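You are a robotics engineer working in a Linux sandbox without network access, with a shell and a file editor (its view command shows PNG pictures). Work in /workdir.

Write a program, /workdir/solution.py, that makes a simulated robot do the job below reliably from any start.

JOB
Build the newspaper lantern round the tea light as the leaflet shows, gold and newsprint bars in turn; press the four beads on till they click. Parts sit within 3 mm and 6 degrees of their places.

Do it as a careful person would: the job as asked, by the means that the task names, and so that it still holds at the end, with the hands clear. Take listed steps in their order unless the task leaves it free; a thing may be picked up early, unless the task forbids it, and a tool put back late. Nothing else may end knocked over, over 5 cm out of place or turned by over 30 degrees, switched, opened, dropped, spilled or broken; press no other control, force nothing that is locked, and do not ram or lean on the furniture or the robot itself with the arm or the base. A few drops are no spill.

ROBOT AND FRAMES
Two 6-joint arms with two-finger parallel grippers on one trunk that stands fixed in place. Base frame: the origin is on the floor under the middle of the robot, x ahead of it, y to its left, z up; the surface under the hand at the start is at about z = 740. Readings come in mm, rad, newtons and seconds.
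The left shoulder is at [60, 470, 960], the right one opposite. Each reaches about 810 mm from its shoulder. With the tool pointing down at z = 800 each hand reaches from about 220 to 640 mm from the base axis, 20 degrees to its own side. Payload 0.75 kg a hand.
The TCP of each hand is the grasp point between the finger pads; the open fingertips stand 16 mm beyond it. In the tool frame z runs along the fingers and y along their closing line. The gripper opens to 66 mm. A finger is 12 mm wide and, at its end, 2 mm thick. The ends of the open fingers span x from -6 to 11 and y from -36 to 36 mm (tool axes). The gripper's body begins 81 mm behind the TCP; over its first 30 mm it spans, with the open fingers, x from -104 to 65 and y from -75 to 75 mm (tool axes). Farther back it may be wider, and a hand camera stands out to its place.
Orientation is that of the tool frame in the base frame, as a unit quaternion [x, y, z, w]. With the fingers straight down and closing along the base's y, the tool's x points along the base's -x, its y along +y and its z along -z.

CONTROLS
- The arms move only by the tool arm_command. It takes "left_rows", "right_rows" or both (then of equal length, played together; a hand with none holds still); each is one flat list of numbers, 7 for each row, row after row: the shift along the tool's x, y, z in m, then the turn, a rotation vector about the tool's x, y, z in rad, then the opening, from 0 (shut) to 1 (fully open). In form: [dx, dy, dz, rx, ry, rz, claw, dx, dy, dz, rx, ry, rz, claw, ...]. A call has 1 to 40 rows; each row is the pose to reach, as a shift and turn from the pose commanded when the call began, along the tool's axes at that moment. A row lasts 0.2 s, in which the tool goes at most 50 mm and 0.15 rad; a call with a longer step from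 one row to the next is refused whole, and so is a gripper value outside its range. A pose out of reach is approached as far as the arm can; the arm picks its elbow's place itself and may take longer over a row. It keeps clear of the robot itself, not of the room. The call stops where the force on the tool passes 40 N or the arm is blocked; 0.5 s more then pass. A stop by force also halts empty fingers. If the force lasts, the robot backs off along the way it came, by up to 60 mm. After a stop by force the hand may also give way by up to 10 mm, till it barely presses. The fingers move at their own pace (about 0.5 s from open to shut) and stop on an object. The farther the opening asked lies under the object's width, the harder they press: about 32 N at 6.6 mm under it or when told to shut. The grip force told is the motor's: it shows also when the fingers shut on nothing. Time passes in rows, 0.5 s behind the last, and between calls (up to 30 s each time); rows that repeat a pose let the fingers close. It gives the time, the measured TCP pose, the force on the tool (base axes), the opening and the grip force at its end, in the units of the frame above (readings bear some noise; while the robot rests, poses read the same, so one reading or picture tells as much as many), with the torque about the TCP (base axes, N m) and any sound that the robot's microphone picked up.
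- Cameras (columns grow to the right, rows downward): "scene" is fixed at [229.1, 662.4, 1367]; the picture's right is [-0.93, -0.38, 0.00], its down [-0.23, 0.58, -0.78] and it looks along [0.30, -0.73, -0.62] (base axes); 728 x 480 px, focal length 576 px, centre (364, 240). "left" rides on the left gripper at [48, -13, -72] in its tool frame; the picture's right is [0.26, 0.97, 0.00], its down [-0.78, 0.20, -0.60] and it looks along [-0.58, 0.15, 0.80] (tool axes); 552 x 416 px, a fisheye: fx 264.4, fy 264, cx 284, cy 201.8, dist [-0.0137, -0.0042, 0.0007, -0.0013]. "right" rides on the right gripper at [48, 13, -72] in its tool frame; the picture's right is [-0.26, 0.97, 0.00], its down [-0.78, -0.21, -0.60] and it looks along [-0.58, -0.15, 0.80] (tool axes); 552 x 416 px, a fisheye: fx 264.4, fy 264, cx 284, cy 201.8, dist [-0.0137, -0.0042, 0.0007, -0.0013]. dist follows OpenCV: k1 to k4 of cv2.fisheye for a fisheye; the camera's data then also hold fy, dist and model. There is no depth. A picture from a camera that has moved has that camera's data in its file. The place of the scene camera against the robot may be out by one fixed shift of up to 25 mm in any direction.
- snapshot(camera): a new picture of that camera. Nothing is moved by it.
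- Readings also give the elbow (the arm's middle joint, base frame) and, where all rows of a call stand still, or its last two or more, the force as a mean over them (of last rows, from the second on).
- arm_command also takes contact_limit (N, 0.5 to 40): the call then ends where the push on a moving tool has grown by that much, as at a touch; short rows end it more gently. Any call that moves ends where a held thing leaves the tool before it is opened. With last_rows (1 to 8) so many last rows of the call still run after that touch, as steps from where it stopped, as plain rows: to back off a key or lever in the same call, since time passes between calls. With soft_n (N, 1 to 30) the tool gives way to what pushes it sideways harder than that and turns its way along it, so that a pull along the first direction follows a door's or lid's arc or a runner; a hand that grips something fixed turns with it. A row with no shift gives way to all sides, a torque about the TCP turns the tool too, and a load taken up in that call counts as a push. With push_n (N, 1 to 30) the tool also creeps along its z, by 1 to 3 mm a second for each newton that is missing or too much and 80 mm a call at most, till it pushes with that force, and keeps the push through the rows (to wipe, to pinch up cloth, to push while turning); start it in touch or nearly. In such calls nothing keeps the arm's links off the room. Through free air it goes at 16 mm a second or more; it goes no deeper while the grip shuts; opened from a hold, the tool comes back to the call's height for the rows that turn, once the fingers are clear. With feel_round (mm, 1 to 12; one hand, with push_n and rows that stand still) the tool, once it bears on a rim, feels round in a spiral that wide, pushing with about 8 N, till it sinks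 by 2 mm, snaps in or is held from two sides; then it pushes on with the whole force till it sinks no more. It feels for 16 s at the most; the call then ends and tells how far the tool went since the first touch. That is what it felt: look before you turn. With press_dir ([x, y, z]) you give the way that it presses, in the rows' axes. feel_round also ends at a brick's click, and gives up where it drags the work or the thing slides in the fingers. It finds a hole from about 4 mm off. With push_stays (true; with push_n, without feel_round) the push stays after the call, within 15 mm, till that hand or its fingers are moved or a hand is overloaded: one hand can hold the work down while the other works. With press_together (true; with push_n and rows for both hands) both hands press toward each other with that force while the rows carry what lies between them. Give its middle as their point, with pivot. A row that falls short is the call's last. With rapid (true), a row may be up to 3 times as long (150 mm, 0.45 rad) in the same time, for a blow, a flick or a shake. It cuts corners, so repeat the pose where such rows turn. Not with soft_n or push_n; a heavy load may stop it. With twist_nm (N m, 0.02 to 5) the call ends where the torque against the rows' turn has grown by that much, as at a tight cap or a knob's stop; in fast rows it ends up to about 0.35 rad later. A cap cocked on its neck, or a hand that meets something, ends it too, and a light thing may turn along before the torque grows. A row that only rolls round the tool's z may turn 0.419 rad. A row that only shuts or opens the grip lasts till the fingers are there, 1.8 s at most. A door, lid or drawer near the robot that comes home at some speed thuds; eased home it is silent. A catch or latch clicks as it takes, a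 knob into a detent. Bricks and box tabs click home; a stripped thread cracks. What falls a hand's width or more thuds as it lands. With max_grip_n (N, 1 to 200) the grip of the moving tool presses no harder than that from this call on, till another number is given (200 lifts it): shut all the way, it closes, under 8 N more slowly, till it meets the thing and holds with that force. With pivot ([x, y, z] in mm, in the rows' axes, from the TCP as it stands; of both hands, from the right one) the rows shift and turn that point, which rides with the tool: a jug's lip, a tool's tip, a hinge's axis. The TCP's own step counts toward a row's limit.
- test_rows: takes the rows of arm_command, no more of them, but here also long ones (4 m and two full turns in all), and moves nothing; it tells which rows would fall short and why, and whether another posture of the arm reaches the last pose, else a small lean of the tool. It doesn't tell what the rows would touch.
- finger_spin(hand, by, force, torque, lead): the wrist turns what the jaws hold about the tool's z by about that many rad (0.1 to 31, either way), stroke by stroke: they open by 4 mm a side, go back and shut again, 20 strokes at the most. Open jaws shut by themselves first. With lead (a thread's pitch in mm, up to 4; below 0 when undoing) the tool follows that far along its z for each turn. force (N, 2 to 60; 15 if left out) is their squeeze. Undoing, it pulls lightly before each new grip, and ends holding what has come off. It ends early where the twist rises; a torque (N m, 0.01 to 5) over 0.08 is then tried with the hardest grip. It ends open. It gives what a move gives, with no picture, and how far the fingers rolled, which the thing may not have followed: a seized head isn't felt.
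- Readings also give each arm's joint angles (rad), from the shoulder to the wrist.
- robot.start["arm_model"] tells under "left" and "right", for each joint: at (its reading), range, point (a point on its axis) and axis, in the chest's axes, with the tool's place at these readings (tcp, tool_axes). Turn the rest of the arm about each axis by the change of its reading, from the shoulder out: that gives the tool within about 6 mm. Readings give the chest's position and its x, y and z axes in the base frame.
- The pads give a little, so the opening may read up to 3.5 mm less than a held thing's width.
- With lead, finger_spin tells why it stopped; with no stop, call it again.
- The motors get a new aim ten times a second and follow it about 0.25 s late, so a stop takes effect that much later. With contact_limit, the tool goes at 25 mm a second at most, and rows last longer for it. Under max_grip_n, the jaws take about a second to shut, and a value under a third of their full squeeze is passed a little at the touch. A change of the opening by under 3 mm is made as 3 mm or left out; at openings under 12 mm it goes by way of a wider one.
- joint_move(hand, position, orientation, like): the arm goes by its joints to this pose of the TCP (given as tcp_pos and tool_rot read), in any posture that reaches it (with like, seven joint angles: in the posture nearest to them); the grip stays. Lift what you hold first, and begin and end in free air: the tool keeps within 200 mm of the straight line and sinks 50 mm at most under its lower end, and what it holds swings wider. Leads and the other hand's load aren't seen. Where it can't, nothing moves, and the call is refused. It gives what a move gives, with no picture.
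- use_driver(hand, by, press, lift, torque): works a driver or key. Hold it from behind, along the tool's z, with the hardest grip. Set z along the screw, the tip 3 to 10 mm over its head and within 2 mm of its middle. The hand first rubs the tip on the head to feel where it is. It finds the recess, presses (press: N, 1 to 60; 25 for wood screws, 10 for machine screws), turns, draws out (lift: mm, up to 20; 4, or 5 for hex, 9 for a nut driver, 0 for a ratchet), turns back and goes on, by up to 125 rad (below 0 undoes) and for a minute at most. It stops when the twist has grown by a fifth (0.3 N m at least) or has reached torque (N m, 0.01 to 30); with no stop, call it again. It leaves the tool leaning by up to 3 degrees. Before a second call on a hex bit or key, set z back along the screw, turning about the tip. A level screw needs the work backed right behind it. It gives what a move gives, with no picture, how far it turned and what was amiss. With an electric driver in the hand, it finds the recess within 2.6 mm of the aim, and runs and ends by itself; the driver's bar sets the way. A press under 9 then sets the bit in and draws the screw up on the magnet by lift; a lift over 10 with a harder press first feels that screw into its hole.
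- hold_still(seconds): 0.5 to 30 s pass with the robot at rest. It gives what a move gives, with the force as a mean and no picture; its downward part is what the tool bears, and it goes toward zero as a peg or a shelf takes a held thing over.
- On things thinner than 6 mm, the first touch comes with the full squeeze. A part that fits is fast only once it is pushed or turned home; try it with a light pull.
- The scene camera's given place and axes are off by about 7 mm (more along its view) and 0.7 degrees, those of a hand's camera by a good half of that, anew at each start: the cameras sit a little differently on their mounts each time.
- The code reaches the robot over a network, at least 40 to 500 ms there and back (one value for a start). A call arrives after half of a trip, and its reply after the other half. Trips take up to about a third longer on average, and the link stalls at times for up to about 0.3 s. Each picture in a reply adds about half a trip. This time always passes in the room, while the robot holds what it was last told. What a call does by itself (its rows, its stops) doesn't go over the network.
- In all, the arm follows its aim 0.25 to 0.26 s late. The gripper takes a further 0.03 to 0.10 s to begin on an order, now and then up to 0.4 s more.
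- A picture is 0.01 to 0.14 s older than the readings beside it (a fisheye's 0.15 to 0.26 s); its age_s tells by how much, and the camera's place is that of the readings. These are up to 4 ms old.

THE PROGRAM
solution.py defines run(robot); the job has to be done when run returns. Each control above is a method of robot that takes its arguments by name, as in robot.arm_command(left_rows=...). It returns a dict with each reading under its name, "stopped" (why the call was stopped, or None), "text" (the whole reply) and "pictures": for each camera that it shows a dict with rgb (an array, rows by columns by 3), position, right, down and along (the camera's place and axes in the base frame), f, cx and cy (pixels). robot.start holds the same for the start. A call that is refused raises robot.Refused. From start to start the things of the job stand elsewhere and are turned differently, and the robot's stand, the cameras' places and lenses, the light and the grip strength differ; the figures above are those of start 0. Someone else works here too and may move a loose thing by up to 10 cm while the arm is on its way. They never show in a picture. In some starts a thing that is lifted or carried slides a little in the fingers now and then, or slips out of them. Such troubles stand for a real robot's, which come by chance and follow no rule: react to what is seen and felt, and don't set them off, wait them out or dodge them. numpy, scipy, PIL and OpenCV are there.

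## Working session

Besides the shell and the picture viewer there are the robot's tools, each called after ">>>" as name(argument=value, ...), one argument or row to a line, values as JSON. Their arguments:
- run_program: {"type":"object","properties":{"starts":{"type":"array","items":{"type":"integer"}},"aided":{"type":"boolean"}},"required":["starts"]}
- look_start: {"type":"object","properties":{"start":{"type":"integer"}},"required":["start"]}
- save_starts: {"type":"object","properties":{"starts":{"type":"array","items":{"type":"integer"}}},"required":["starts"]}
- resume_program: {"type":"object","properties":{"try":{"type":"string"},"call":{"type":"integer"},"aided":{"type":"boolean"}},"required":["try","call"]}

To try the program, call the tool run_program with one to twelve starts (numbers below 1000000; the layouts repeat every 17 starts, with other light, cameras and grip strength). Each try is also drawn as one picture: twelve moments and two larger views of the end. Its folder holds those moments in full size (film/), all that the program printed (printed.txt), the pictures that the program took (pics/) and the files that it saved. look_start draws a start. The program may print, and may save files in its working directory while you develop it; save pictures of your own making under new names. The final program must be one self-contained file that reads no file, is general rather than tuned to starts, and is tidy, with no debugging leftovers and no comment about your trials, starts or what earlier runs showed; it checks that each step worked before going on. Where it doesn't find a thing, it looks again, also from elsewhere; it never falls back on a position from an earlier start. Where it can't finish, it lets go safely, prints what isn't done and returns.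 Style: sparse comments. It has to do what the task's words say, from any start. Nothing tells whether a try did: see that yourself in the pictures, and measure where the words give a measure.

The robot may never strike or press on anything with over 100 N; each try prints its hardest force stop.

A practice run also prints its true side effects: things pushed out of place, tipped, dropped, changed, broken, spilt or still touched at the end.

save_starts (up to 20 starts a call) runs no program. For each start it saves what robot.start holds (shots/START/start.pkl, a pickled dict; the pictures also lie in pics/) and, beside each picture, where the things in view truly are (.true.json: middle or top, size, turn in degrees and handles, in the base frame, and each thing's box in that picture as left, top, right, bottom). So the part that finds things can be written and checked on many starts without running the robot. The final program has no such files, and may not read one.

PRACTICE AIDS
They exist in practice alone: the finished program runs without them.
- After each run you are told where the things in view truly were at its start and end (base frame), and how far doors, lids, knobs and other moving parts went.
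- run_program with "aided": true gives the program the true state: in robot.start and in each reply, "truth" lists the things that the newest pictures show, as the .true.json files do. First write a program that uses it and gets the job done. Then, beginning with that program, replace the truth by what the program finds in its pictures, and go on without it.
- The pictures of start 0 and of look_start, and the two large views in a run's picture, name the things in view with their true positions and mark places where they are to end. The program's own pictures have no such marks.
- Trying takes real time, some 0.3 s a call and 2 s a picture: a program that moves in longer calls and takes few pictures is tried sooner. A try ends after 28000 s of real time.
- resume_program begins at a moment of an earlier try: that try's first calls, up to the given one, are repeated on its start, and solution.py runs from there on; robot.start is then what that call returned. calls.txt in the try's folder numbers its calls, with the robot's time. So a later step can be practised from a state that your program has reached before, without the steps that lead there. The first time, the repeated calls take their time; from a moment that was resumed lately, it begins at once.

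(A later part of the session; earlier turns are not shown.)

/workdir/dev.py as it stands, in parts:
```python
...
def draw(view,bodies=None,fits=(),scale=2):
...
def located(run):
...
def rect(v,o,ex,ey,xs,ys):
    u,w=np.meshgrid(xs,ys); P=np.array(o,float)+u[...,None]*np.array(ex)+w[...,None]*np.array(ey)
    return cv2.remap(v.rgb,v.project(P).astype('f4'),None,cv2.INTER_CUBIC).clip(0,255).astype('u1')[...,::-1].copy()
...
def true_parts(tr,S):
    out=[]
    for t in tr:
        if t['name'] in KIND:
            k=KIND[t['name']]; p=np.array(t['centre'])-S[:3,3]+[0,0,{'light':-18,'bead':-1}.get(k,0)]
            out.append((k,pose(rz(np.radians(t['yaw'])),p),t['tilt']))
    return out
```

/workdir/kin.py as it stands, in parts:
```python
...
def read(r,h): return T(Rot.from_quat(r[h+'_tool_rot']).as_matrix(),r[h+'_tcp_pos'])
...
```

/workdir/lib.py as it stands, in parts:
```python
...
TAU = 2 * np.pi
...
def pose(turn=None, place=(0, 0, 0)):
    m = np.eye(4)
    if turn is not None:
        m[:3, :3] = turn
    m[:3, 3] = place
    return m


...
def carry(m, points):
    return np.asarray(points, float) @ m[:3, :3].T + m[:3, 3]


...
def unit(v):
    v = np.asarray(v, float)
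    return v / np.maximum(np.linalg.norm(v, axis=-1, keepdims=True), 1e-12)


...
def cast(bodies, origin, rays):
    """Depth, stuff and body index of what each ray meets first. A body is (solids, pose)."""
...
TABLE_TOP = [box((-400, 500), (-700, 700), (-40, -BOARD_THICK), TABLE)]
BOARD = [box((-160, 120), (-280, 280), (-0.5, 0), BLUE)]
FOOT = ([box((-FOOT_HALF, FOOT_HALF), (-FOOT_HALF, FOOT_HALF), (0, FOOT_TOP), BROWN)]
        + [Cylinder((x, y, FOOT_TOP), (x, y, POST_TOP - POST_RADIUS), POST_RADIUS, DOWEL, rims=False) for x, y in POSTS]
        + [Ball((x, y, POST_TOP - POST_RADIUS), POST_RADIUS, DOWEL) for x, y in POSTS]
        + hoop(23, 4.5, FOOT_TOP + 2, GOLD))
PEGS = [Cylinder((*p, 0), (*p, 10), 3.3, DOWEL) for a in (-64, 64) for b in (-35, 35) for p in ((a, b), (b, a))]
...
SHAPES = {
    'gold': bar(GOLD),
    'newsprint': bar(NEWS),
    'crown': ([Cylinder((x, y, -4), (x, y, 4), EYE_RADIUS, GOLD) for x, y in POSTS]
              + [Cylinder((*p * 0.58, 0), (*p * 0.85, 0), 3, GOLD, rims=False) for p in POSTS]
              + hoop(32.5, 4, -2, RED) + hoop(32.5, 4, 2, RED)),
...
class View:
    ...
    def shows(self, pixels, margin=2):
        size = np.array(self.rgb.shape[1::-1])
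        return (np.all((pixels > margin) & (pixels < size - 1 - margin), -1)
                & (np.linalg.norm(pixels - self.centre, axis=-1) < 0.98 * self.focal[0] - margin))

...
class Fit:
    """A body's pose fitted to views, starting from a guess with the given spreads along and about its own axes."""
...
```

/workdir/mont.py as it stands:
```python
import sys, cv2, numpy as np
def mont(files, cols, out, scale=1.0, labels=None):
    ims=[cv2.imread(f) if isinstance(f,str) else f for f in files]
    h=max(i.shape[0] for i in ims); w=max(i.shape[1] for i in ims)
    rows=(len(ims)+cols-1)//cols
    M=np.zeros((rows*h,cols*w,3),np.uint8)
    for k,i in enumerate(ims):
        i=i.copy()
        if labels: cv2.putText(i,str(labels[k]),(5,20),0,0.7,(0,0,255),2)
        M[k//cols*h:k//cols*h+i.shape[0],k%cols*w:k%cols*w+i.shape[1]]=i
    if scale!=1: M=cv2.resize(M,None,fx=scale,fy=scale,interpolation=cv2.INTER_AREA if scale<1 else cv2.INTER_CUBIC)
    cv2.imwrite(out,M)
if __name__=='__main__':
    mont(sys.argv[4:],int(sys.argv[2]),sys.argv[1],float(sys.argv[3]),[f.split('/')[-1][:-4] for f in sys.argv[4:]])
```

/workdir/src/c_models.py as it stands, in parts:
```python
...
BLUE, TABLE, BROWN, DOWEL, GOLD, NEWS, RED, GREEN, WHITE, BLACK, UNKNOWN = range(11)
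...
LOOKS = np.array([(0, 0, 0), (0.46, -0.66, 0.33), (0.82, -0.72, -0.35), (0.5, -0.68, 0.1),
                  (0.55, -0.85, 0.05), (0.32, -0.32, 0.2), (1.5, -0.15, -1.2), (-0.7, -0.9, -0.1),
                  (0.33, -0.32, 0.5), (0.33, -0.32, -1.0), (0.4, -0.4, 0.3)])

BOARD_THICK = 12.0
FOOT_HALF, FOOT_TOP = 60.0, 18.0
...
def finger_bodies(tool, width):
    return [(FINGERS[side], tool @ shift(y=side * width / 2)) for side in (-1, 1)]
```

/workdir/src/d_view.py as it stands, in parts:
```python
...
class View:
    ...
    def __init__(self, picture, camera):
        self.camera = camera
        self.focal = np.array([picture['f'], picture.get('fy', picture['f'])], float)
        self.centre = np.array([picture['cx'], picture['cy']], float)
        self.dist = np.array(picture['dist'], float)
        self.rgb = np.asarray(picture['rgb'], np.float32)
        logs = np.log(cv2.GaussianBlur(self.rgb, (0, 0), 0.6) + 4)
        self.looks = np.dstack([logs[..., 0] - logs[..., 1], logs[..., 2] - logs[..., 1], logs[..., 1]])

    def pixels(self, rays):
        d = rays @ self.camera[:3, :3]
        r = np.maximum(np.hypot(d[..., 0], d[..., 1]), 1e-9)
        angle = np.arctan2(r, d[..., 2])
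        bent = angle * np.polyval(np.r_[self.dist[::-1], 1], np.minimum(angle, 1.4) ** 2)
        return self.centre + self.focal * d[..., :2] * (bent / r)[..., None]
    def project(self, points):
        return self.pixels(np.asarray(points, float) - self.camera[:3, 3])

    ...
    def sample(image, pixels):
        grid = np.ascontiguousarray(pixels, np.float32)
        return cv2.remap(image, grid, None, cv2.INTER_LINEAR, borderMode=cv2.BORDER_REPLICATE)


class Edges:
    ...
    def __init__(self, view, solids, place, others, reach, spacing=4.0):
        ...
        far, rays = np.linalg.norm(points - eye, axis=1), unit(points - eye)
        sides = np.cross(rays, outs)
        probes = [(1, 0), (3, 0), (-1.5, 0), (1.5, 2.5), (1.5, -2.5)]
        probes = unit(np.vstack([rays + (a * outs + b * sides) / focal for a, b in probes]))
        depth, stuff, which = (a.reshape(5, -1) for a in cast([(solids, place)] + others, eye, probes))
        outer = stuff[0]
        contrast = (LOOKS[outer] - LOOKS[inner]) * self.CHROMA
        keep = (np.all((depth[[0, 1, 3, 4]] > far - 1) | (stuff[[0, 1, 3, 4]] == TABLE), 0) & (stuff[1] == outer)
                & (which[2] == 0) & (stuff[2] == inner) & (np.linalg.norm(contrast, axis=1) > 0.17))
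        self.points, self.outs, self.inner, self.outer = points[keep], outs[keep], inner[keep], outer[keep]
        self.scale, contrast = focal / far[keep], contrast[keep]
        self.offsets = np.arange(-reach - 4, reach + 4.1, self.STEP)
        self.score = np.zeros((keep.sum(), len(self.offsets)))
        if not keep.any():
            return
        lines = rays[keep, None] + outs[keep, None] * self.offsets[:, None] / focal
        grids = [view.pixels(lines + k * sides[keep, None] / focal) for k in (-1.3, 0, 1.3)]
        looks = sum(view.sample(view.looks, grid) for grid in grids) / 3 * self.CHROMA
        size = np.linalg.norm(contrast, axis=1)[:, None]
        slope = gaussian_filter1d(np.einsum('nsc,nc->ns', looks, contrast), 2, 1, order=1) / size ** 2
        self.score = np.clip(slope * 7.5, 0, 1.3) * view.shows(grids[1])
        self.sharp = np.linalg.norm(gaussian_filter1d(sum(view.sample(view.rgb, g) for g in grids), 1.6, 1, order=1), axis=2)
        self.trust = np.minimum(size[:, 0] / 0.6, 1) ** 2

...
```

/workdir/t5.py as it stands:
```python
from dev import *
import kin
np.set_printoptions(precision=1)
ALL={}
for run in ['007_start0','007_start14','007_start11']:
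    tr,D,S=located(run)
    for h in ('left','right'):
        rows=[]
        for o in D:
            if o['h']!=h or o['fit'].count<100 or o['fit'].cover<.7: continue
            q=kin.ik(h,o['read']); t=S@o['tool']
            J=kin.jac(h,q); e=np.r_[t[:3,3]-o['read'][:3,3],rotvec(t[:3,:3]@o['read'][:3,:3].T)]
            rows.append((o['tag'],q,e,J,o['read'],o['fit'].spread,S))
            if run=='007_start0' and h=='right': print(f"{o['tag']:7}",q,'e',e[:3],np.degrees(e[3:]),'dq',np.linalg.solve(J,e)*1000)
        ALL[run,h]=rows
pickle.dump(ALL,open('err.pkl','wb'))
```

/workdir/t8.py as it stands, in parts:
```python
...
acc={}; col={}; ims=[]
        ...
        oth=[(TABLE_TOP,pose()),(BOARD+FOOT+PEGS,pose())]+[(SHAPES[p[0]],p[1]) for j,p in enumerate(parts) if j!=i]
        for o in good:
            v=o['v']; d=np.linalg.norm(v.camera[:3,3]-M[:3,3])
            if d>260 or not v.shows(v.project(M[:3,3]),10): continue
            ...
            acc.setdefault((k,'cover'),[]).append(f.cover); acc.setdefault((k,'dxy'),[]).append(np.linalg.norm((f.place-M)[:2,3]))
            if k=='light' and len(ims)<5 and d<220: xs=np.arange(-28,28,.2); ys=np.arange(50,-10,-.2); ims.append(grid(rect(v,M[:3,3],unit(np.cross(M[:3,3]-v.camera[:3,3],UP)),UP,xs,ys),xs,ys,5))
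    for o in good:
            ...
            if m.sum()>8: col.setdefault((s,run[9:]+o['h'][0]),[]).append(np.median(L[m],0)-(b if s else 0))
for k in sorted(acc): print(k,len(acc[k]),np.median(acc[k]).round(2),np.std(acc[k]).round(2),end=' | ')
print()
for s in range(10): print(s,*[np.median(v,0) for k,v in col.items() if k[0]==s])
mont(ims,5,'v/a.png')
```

View /workdir/v/a.png

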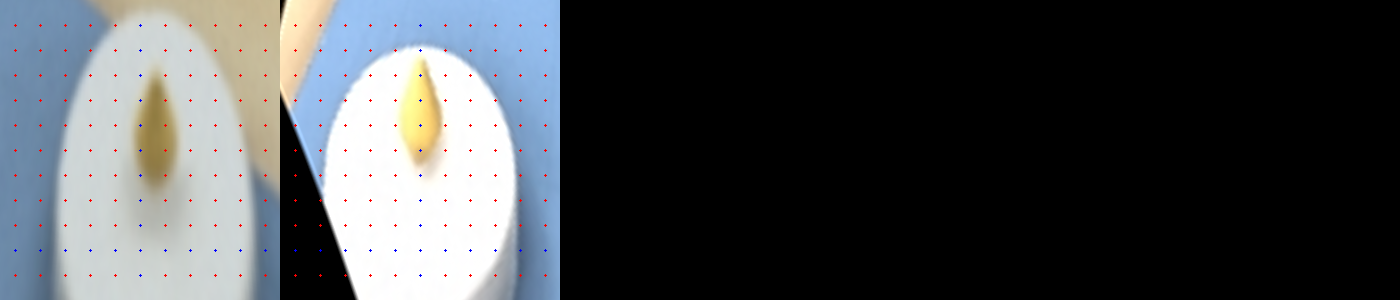

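```bash
cd /workdir; python3 - <<'E'
s=open('src/c_models.py').read()
a=s.index("LOOKS = "); b=s.index("BOARD_THICK")
s=s[:a]+'''LOOKS = np.array([(0, 0, 0), (0.36, -0.44, 0.27), (0.59, -0.5, -0.37), (0.4, -0.48, -0.04),
                  (0.41, -0.52, -0.15), (0.25, -0.23, 0.06), (0.8, -0.04, -0.7), (-0.58, -0.68, -0.2),
                  (0.23, -0.22, 0.37), (0.28, -0.24, -1.12), (0.33, -0.38, 0.2)])

'''+s[b:]
open('src/c_models.py','w').write(s)
s=open('src/d_view.py').read()
s=s.replace('''logs[..., 2] - logs[..., 1], logs[..., 1]])
''','''logs[..., 2] - logs[..., 1], logs[..., 1]])
        lit = self.looks[::3, ::3][self.looks[::3, ::3, 2] > 4.2]
        blueness = lit[:, 1] - lit[:, 0]
        self.blue = np.median(lit[blueness > np.percentile(blueness, 97) - 0.12], 0)
        red, blue, level = (self.blue + LOOKS).T
        self.colours = np.exp(level[:, None] + np.c_[red, 0 * red, blue])
''')
a=s.index("        self.sharp = "); b=s.index("        self.trust")
s=s[:a]+'''        # For the exact place, a mix of the channels that is blind to the shading of the inner stuff.
        inside, outside = view.colours[self.inner], view.colours[self.outer]
        blind = outside - unit(inside) * np.sum(outside * unit(inside), 1)[:, None]
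        distinct = np.linalg.norm(blind, axis=1) > 0.07 * np.linalg.norm(outside, axis=1)
        mix = np.where((distinct & (self.inner != BLACK))[:, None], blind, outside - inside)
        profile = np.einsum('nsc,nc->ns', sum(view.sample(view.rgb, grid) for grid in grids), mix)
        self.sharp = np.maximum(gaussian_filter1d(profile, 2, 1, order=1), 0)
'''+s[b:]
s=s.replace("> 0.17))","> 0.13))").replace("size[:, 0] / 0.6","size[:, 0] / 0.45")
open('src/d_view.py','w').write(s)
s=open('t8.py').read()
s=s[:s.index("    for o in good:\n        v=o['v']; rays")]+"for k in sorted(acc): print(k,len(acc[k]),np.median(acc[k]).round(2),np.std(acc[k]).round(2),end=' | ')\nmont(ims[:12],6,'v/a.png')\n"
a=s.index("            if k=='light' and len(ims)"); b=s.index("for k in sorted")
s=s[:a]+"""            if k in('gold','newsprint') and d<200 and f.count>50 and np.random.rand()<.4:
                c=v.project(M[:3,3]).astype(int)*2; im=cv2.copyMakeBorder(draw(v,fits=[f]),140,140,140,140,0); ims.append(im[c[1]:c[1]+280,c[0]:c[0]+280])
"""+s[b:]
open('t8.py','w').write(s)
E
python3 build.py; python3 t8.py; echo; python3 t2.py 2>&1 | tail -1 | cut -c1-100;  python3 t5.py >/dev/null; python3 t6.py | grep -E 'joint mountT mountR baseT|joint toolT'
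```

```text
('bead', 'b') 506 -0.37 0.13 | ('bead', 'cover') 31 1.0 0.0 | ('bead', 'dxy') 31 0.83 0.39 | ('crown', 'cover') 10 0.98 0.02 | ('crown', 'dxy') 10 1.22 0.41 | ('crown', 'eye') 289 -0.3 0.66 | ('crown', 'ringin') 305 0.07 0.29 | ('crown', 'ringout') 331 -0.33 0.34 | ('crown', 'spoke') 119 0.33 0.54 | ('gold', 'cover') 79 0.93 0.13 | ('gold', 'dxy') 79 0.73 0.5 | ('gold', 'eyebot') 1 0.57 0.0 | ('gold', 'eyeside') 1517 -0.27 0.67 | ('gold', 'eyetop') 218 -0.06 0.61 | ('gold', 'rodside') 2248 -0.24 0.57 | ('gold', 'rodtb') 592 -0.25 0.73 | ('light', 'cover') 21 1.0 0.04 | ('light', 'dxy') 21 0.52 0.47 | ('light', 'flame') 100 0.22 0.55 | ('light', 'side') 323 -0.09 0.41 | ('light', 'top') 175 -0.05 0.26 | ('newsprint', 'cover') 59 1.0 0.07 | ('newsprint', 'dxy') 59 0.62 0.58 | ('newsprint', 'eyebot') 2 -1.56 0.02 | ('newsprint', 'eyeside') 1083 -0.14 0.47 | ('newsprint', 'eyetop') 192 -0.12 0.47 | ('newsprint', 'rodside') 1571 -0.13 0.5 | ('newsprint', 'rodtb') 583 -0.39 0.55 | 
TypeError: Fit.__init__() got multiple values for argument 'reaches'
joint mountT mountR baseT                          1.2/0.27 1.1/0.24 2.2/0.48 1.1/0.28 0.8/0.18 0.8/0.17
joint toolT toolR baseT baseR                      1.2/0.27 0.8/0.21 2.4/0.47 1.2/0.29 0.6/0.12 0.8/0.16
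```

View /workdir/v/a.png

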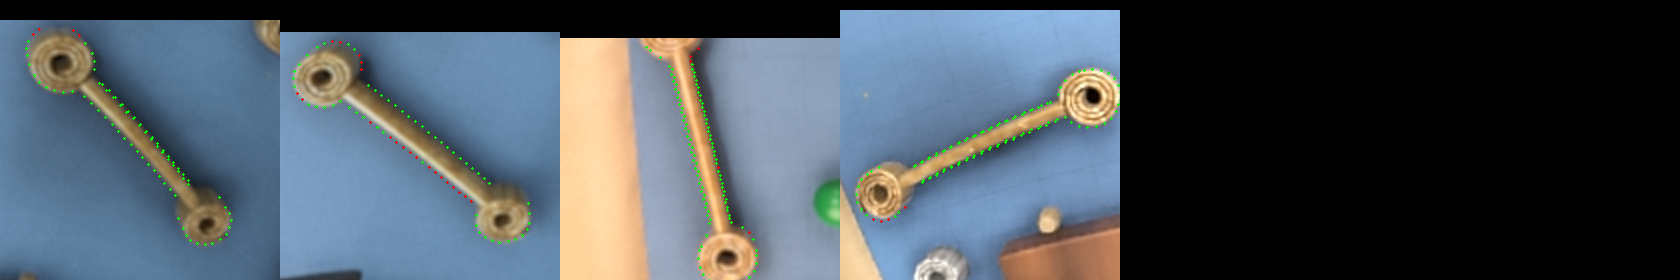

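```bash
cd /workdir; cat > t9.py <<'E'
from dev import *
ims=[]; xs=np.arange(-14,14,.1)
for run,h in [('007_start0','right'),('007_start11','right'),('007_start0','left')]:
    tr,D,S=located(run); parts=true_parts(tr,S)
    good=[o for o in D if o['fit'].count>100 and o['fit'].cover>.75 and o['tag']=='pose']
    c=[]
    for i,(k,M,tilt) in enumerate(parts):
        if tilt or k not in('gold','newsprint'): continue
        oth=[(TABLE_TOP,pose()),(BOARD+FOOT+PEGS,pose())]+[(SHAPES[p[0]],p[1]) for j,p in enumerate(parts) if j!=i]
        b=[]
        for o in good:
            if o['h']!=h: continue
            v=o['v']; E=carry(M,[[42,0,7],[-42,0,7]]); d=E-v.camera[:3,3]
            if not v.shows(v.project(E),18).all() or (cast(finger_bodies(o['tool'],o['w']+0),v.camera[:3,3],unit(d))[2]>=0).any(): continue
            b.append(((np.linalg.norm(d,axis=1)**2/abs(d[:,2])).max(),id(o),o,oth,M,k))
        if b: c.append(sorted(b)[0])
    for d,_,o,oth,M,k in sorted(c)[:2]:
        f=Fit([(o['v'],SHAPES[k],oth+finger_bodies(o['tool'],o['w']))],M,[3,3,.5,.005,.005,.03],reaches=(8,4))
        for x in (-42,42):
            im=rect(o['v'],carry(f.place,[x,0,7]),f.place[:3,0],-f.place[:3,1],xs,xs)
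            for r in (35,100): 
                for a in np.arange(0,TAU,.2): cv2.circle(im,(int(140+r*np.cos(a)),int(140+r*np.sin(a))),1,(0,0,255),-1)
            ims.append(im)
mont(ims,6,'v/a.png')
E
python3 t9.py
```

```text
(no output)
```

View /workdir/v/a.png

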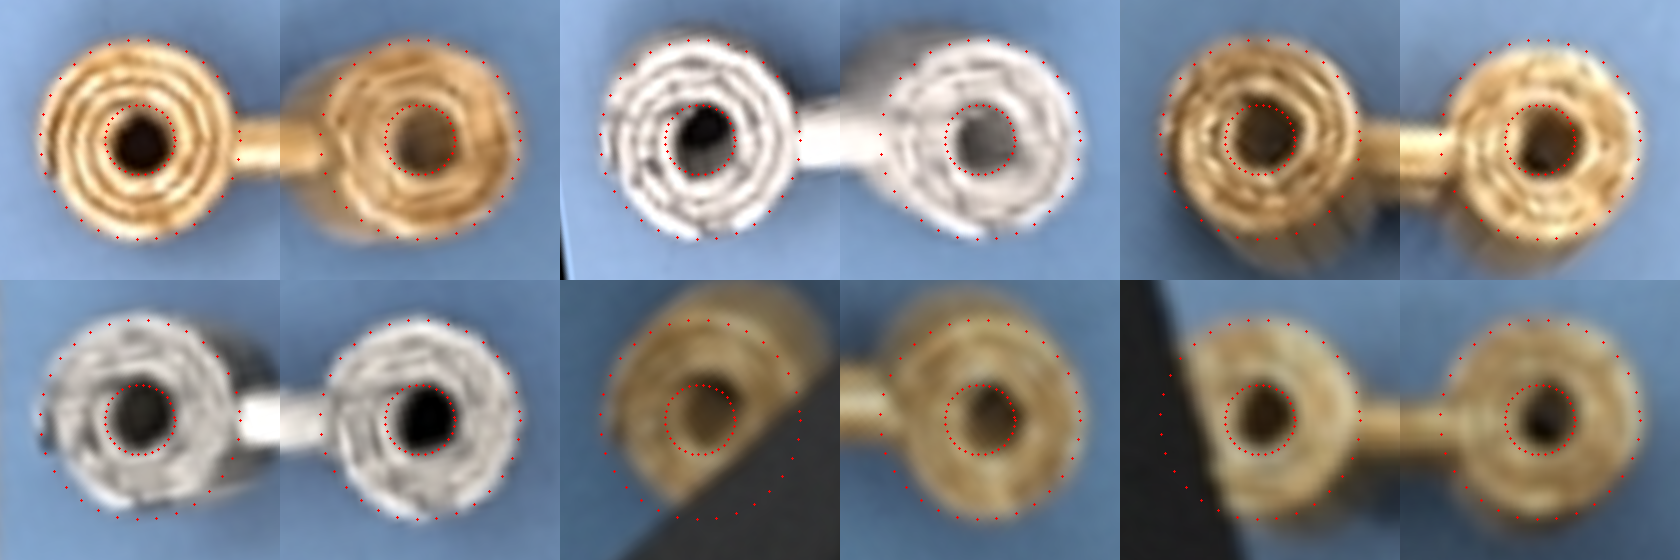

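```bash
cd /workdir; ls; wc -l src/*.py *.py
```

```text
__pycache__
build.py
dev.py
err.pkl
kin.py
lib.py
mont.py
pics
runs
shots
solution.py
src
start0
t1.py
t2.py
t3.py
t4.py
t5.py
t6.py
t7.py
t8.py
t9.py
v
   87 src/a_base.py
  127 src/b_solids.py
   53 src/c_models.py
  138 src/d_view.py
    3 build.py
   59 dev.py
   55 kin.py
  405 lib.py
   14 mont.py
   12 solution.py
   15 t1.py
   23 t2.py
   22 t3.py
   50 t4.py
   16 t5.py
   30 t6.py
   20 t7.py
   25 t8.py
   24 t9.py
 1178 total
```

```bash
cd /workdir; cat src/a_base.py src/b_solids.py src/c_models.py
```

```text
"""Builds the newspaper lantern: tea light, four layers of bars, crown, four beads.

The hand cameras do all the seeing: outlines of solid models are fitted to their pictures, which
tells where the parts are and how far each arm truly is from its readings. Units are mm and rad.
"""
import cv2
import numpy as np
from scipy.ndimage import gaussian_filter1d
from scipy.spatial import ConvexHull
from scipy.spatial.transform import Rotation

TAU = 2 * np.pi
UP = np.array([0.0, 0.0, 1.0])


# ---------------------------------------------------------------- rigid motions

def rot(vector):
    return Rotation.from_rotvec(vector).as_matrix()


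def rotvec(matrix):
    return Rotation.from_matrix(matrix[:3, :3]).as_rotvec()


def rx(a):
    c, s = np.cos(a), np.sin(a)
    return np.array([[1, 0, 0], [0, c, -s], [0, s, c]])


def ry(a):
    c, s = np.cos(a), np.sin(a)
    return np.array([[c, 0, s], [0, 1, 0], [-s, 0, c]])


def rz(a):
    c, s = np.cos(a), np.sin(a)
    return np.array([[c, -s, 0], [s, c, 0], [0, 0, 1]])


def pose(turn=None, place=(0, 0, 0)):
    m = np.eye(4)
    if turn is not None:
        m[:3, :3] = turn
    m[:3, 3] = place
    return m


def shift(x=0.0, y=0.0, z=0.0):
    return pose(None, (x, y, z))


def inv(m):
    return pose(m[:3, :3].T, -m[:3, :3].T @ m[:3, 3])


def carry(m, points):
    return np.asarray(points, float) @ m[:3, :3].T + m[:3, 3]


def twist(m):
    return np.r_[m[:3, 3], rotvec(m)]


def untwist(t):
    return pose(rot(t[3:]), t[:3])


def unit(v):
    v = np.asarray(v, float)
    return v / np.maximum(np.linalg.norm(v, axis=-1, keepdims=True), 1e-12)


def swing(a, b):
    """The least turn that takes direction a to direction b."""
    axis = np.cross(a, b)
    if np.linalg.norm(axis) < 1e-9:
        axis = np.cross(a, np.roll(a, 1) + [0.3, 0, 0])
    return rot(unit(axis) * np.arccos(np.clip(np.dot(unit(a), unit(b)), -1, 1)))


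def yaw_of(m):
    return np.arctan2(m[1, 0], m[0, 0])


def wrap(angle, period=TAU):
    return (angle + period / 2) % period - period / 2


# ---------------------------------------------------------------- solids

class Cylinder:
    def __init__(self, start, end, radius, stuff, rims=True):
        start, end = np.array(start, float), np.array(end, float)
        self.centre, self.axis = (start + end) / 2, unit(end - start)
        self.half, self.radius = np.linalg.norm(end - start) / 2, radius
        self.stuff, self.rims = stuff, rims
        self.bound = np.hypot(self.half, radius)

    def hit(self, origin, rays):
        o = origin - self.centre
        oz, dz = o @ self.axis, rays @ self.axis
        dz = np.where(np.abs(dz) < 1e-9, 1e-9, dz)
        a = np.maximum(1 - dz * dz, 1e-12)
        b = rays @ o - oz * dz
        disc = b * b - a * (o @ o - oz * oz - self.radius ** 2)
        root = np.sqrt(np.maximum(disc, 0))
        t0, t1 = (-self.half - oz) / dz, (self.half - oz) / dz
        near = np.maximum((-b - root) / a, np.minimum(t0, t1))
        far = np.minimum((-b + root) / a, np.maximum(t0, t1))
        return np.where((disc > 0) & (near < far) & (near > 0), near, np.inf)

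    def outline(self, eye, step):
        o = eye - self.centre
        height = o @ self.axis
        flat = o - height * self.axis
        away = np.linalg.norm(flat)
        e1 = unit(flat) if away > 1e-6 else swing(UP, self.axis)[:, 0]
        e2 = np.cross(self.axis, e1)
        cos = min(self.radius / max(away, 1e-6), 1.0)
        points, tangents = [np.zeros((0, 3))], [np.zeros((0, 3))]
        if cos < 1:
            count = max(1, int(2 * self.half * away / (o @ o) / step))
            along = ((np.arange(count) + 0.5) / count * 2 - 1)[:, None] * self.half * self.axis
            for sign in (-1, 1):
                points.append(along + self.radius * (cos * e1 + sign * np.sqrt(1 - cos * cos) * e2))
                tangents.append(np.tile(self.axis, (count, 1)))
        if self.rims:
            count = max(8, int(TAU * self.radius / np.linalg.norm(o) / step))
            angles = (np.arange(count)[:, None] + 0.5) * TAU / count
            for sign in (-1, 1):
                a = angles[(np.cos(angles[:, 0]) > cos) != (sign * height > self.half)]
                points.append(self.radius * (np.cos(a) * e1 + np.sin(a) * e2) + sign * self.half * self.axis)
                tangents.append(np.cos(a) * e2 - np.sin(a) * e1)
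        return np.vstack(points) + self.centre, np.vstack(tangents)


class Ball:
    def __init__(self, centre, radius, stuff):
        self.centre, self.bound, self.stuff = np.array(centre, float), radius, stuff

    def hit(self, origin, rays):
        o = origin - self.centre
        b = rays @ o
        disc = b * b - o @ o + self.bound ** 2
        near = -b - np.sqrt(np.maximum(disc, 0))
        return np.where((disc > 0) & (near > 0), near, np.inf)

    def outline(self, eye, step):
        e1, e2, toward = swing(UP, eye - self.centre).T
        sin = min(self.bound / np.linalg.norm(eye - self.centre), 0.99)
        count = max(12, int(TAU * sin / step))
        a = np.arange(count)[:, None] * TAU / count
        rim = np.sqrt(1 - sin * sin) * (np.cos(a) * e1 + np.sin(a) * e2) + sin * toward
        return self.centre + self.bound * rim, np.cos(a) * e2 - np.sin(a) * e1


class Hull:
    def __init__(self, corners, stuff):
        corners = np.array(corners, float)
        hull = ConvexHull(corners)
        self.centre, self.stuff, self.planes = corners.mean(0), stuff, hull.equations
        self.bound = np.linalg.norm(corners - self.centre, axis=1).max()
        self.edges = [(i, j, corners[np.delete(face, k)])
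                      for i, face in enumerate(hull.simplices)
                      for k, j in enumerate(hull.neighbors[i]) if i < j]

    def hit(self, origin, rays):
        slope = rays @ self.planes[:, :3].T
        slope = np.where(np.abs(slope) < 1e-9, 1e-9, slope)
        t = -(self.planes[:, :3] @ origin + self.planes[:, 3]) / slope
        near, far = np.where(slope < 0, t, -np.inf).max(1), np.where(slope > 0, t, np.inf).min(1)
        return np.where((near < far) & (near > 0), near, np.inf)

    def outline(self, eye, step):
        front = self.planes[:, :3] @ eye + self.planes[:, 3] > 0
        points, tangents = [np.zeros((0, 3))], [np.zeros((0, 3))]
        for i, j, (a, b) in self.edges:
            if front[i] != front[j]:
                share = np.linspace(0, 1, 33)
                rays = unit(a + share[:, None] * (b - a) - eye)
                swept = np.r_[0, np.cumsum(np.linalg.norm(np.diff(rays, axis=0), axis=1))]
                count = int(swept[-1] / step)
                share = np.interp((np.arange(count) + 0.5) / max(count, 1) * swept[-1], swept, share)
                points.append(a + share[:, None] * (b - a))
                tangents.append(np.tile(unit(b - a), (count, 1)))
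        return np.vstack(points), np.vstack(tangents)


def box(xs, ys, zs, stuff):
    return Hull([(x, y, z) for x in xs for y in ys for z in zs], stuff)


def hoop(radius, thickness, z, stuff, count=20):
    a = np.arange(count + 1) * TAU / count
    p = np.c_[radius * np.cos(a), radius * np.sin(a), np.full(count + 1, z)]
    return [Cylinder(p[i], p[i + 1], thickness / 2, stuff, rims=False) for i in range(count)]


def cast(bodies, origin, rays):
    """Depth, stuff and body index of what each ray meets first. A body is (solids, pose)."""
    depth = np.full(len(rays), np.inf)
    stuff, which = np.full(len(rays), UNKNOWN), np.full(len(rays), -1)
    for index, (solids, place) in enumerate(bodies):
        o, d = carry(inv(place), origin), rays @ place[:3, :3]
        for solid in solids:
            to = solid.centre - o
            near = np.flatnonzero(to @ to - np.maximum(d @ to, 0) ** 2 < solid.bound ** 2)
            if len(near):
                t = solid.hit(o, d[near])
                first = t < depth[near]
                near = near[first]
                depth[near], stuff[near], which[near] = t[first], solid.stuff, index
    return depth, stuff, which


# ---------------------------------------------------------------- the things

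BLUE, TABLE, BROWN, DOWEL, GOLD, NEWS, RED, GREEN, WHITE, BLACK, UNKNOWN = range(11)
# Looks of each stuff against the blue board: log(R/G), log(B/G), log(G).
LOOKS = np.array([(0, 0, 0), (0.36, -0.44, 0.27), (0.59, -0.5, -0.37), (0.4, -0.48, -0.04),
                  (0.41, -0.52, -0.15), (0.25, -0.23, 0.06), (0.8, -0.04, -0.7), (-0.58, -0.68, -0.2),
                  (0.23, -0.22, 0.37), (0.28, -0.24, -1.12), (0.33, -0.38, 0.2)])

BOARD_THICK = 12.0
FOOT_HALF, FOOT_TOP = 60.0, 18.0
SPAN, POST_RADIUS, POST_TOP = 42.0, 2.5, 91.0
EYE_RADIUS, BAR_HEIGHT, BAR_WIDTH = 10.0, 14.0, 7.0
POSTS = np.array([(x, y) for x in (-SPAN, SPAN) for y in (-SPAN, SPAN)])

# The site frame lies on the board's top under the middle of the foot, x along the board's short side.
TABLE_TOP = [box((-400, 500), (-700, 700), (-40, -BOARD_THICK), TABLE)]
BOARD = [box((-160, 120), (-280, 280), (-0.5, 0), BLUE)]
FOOT = ([box((-FOOT_HALF, FOOT_HALF), (-FOOT_HALF, FOOT_HALF), (0, FOOT_TOP), BROWN)]
        + [Cylinder((x, y, FOOT_TOP), (x, y, POST_TOP - POST_RADIUS), POST_RADIUS, DOWEL, rims=False) for x, y in POSTS]
        + [Ball((x, y, POST_TOP - POST_RADIUS), POST_RADIUS, DOWEL) for x, y in POSTS]
        + hoop(23, 4.5, FOOT_TOP + 2, GOLD))
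PEGS = [Cylinder((*p, 0), (*p, 10), 3.3, DOWEL) for a in (-64, 64) for b in (-35, 35) for p in ((a, b), (b, a))]


def bar(stuff):
    return ([Cylinder((x, 0, -BAR_HEIGHT / 2), (x, 0, BAR_HEIGHT / 2), EYE_RADIUS, stuff) for x in (-SPAN, SPAN)]
            + [Cylinder((-33, 0, z), (33, 0, z), BAR_WIDTH / 2, stuff, rims=False) for z in (-3.5, 3.5)])


SHAPES = {
    'gold': bar(GOLD),
    'newsprint': bar(NEWS),
    'crown': ([Cylinder((x, y, -4), (x, y, 4), EYE_RADIUS, GOLD) for x, y in POSTS]
              + [Cylinder((*p * 0.58, 0), (*p * 0.85, 0), 3, GOLD, rims=False) for p in POSTS]
              + hoop(32.5, 4, -2, RED) + hoop(32.5, 4, 2, RED)),
    'light': [Cylinder((0, 0, 0), (0, 0, 18), 19, WHITE), Cylinder((0, 0, 18), (0, 0, 34), 3, GOLD, rims=False)],
    'bead': [Ball((0, 0, 0), 9, GREEN)],
}


def finger(side, sections):
    return Hull([(x, side * y, z) for z, xs, ys in sections for x in xs for y in ys], BLACK)


FINGER_END = [(16, (-0.4, 9.4), (0, 0.8)), (-30, (-16.4, 19.1), (4.3, 20.1))]
FINGER_ROOT = [(-30.5, (-17, 18), (4.4, 20)), (-46, (-22, 30), (5, 24)), (-56, (-24, 32), (5, 24)), (-80, (-20, 22), (5, 24))]
FINGERS = {side: [finger(side, FINGER_END), finger(side, FINGER_ROOT)] for side in (-1, 1)}


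def finger_bodies(tool, width):
    return [(FINGERS[side], tool @ shift(y=side * width / 2)) for side in (-1, 1)]
```

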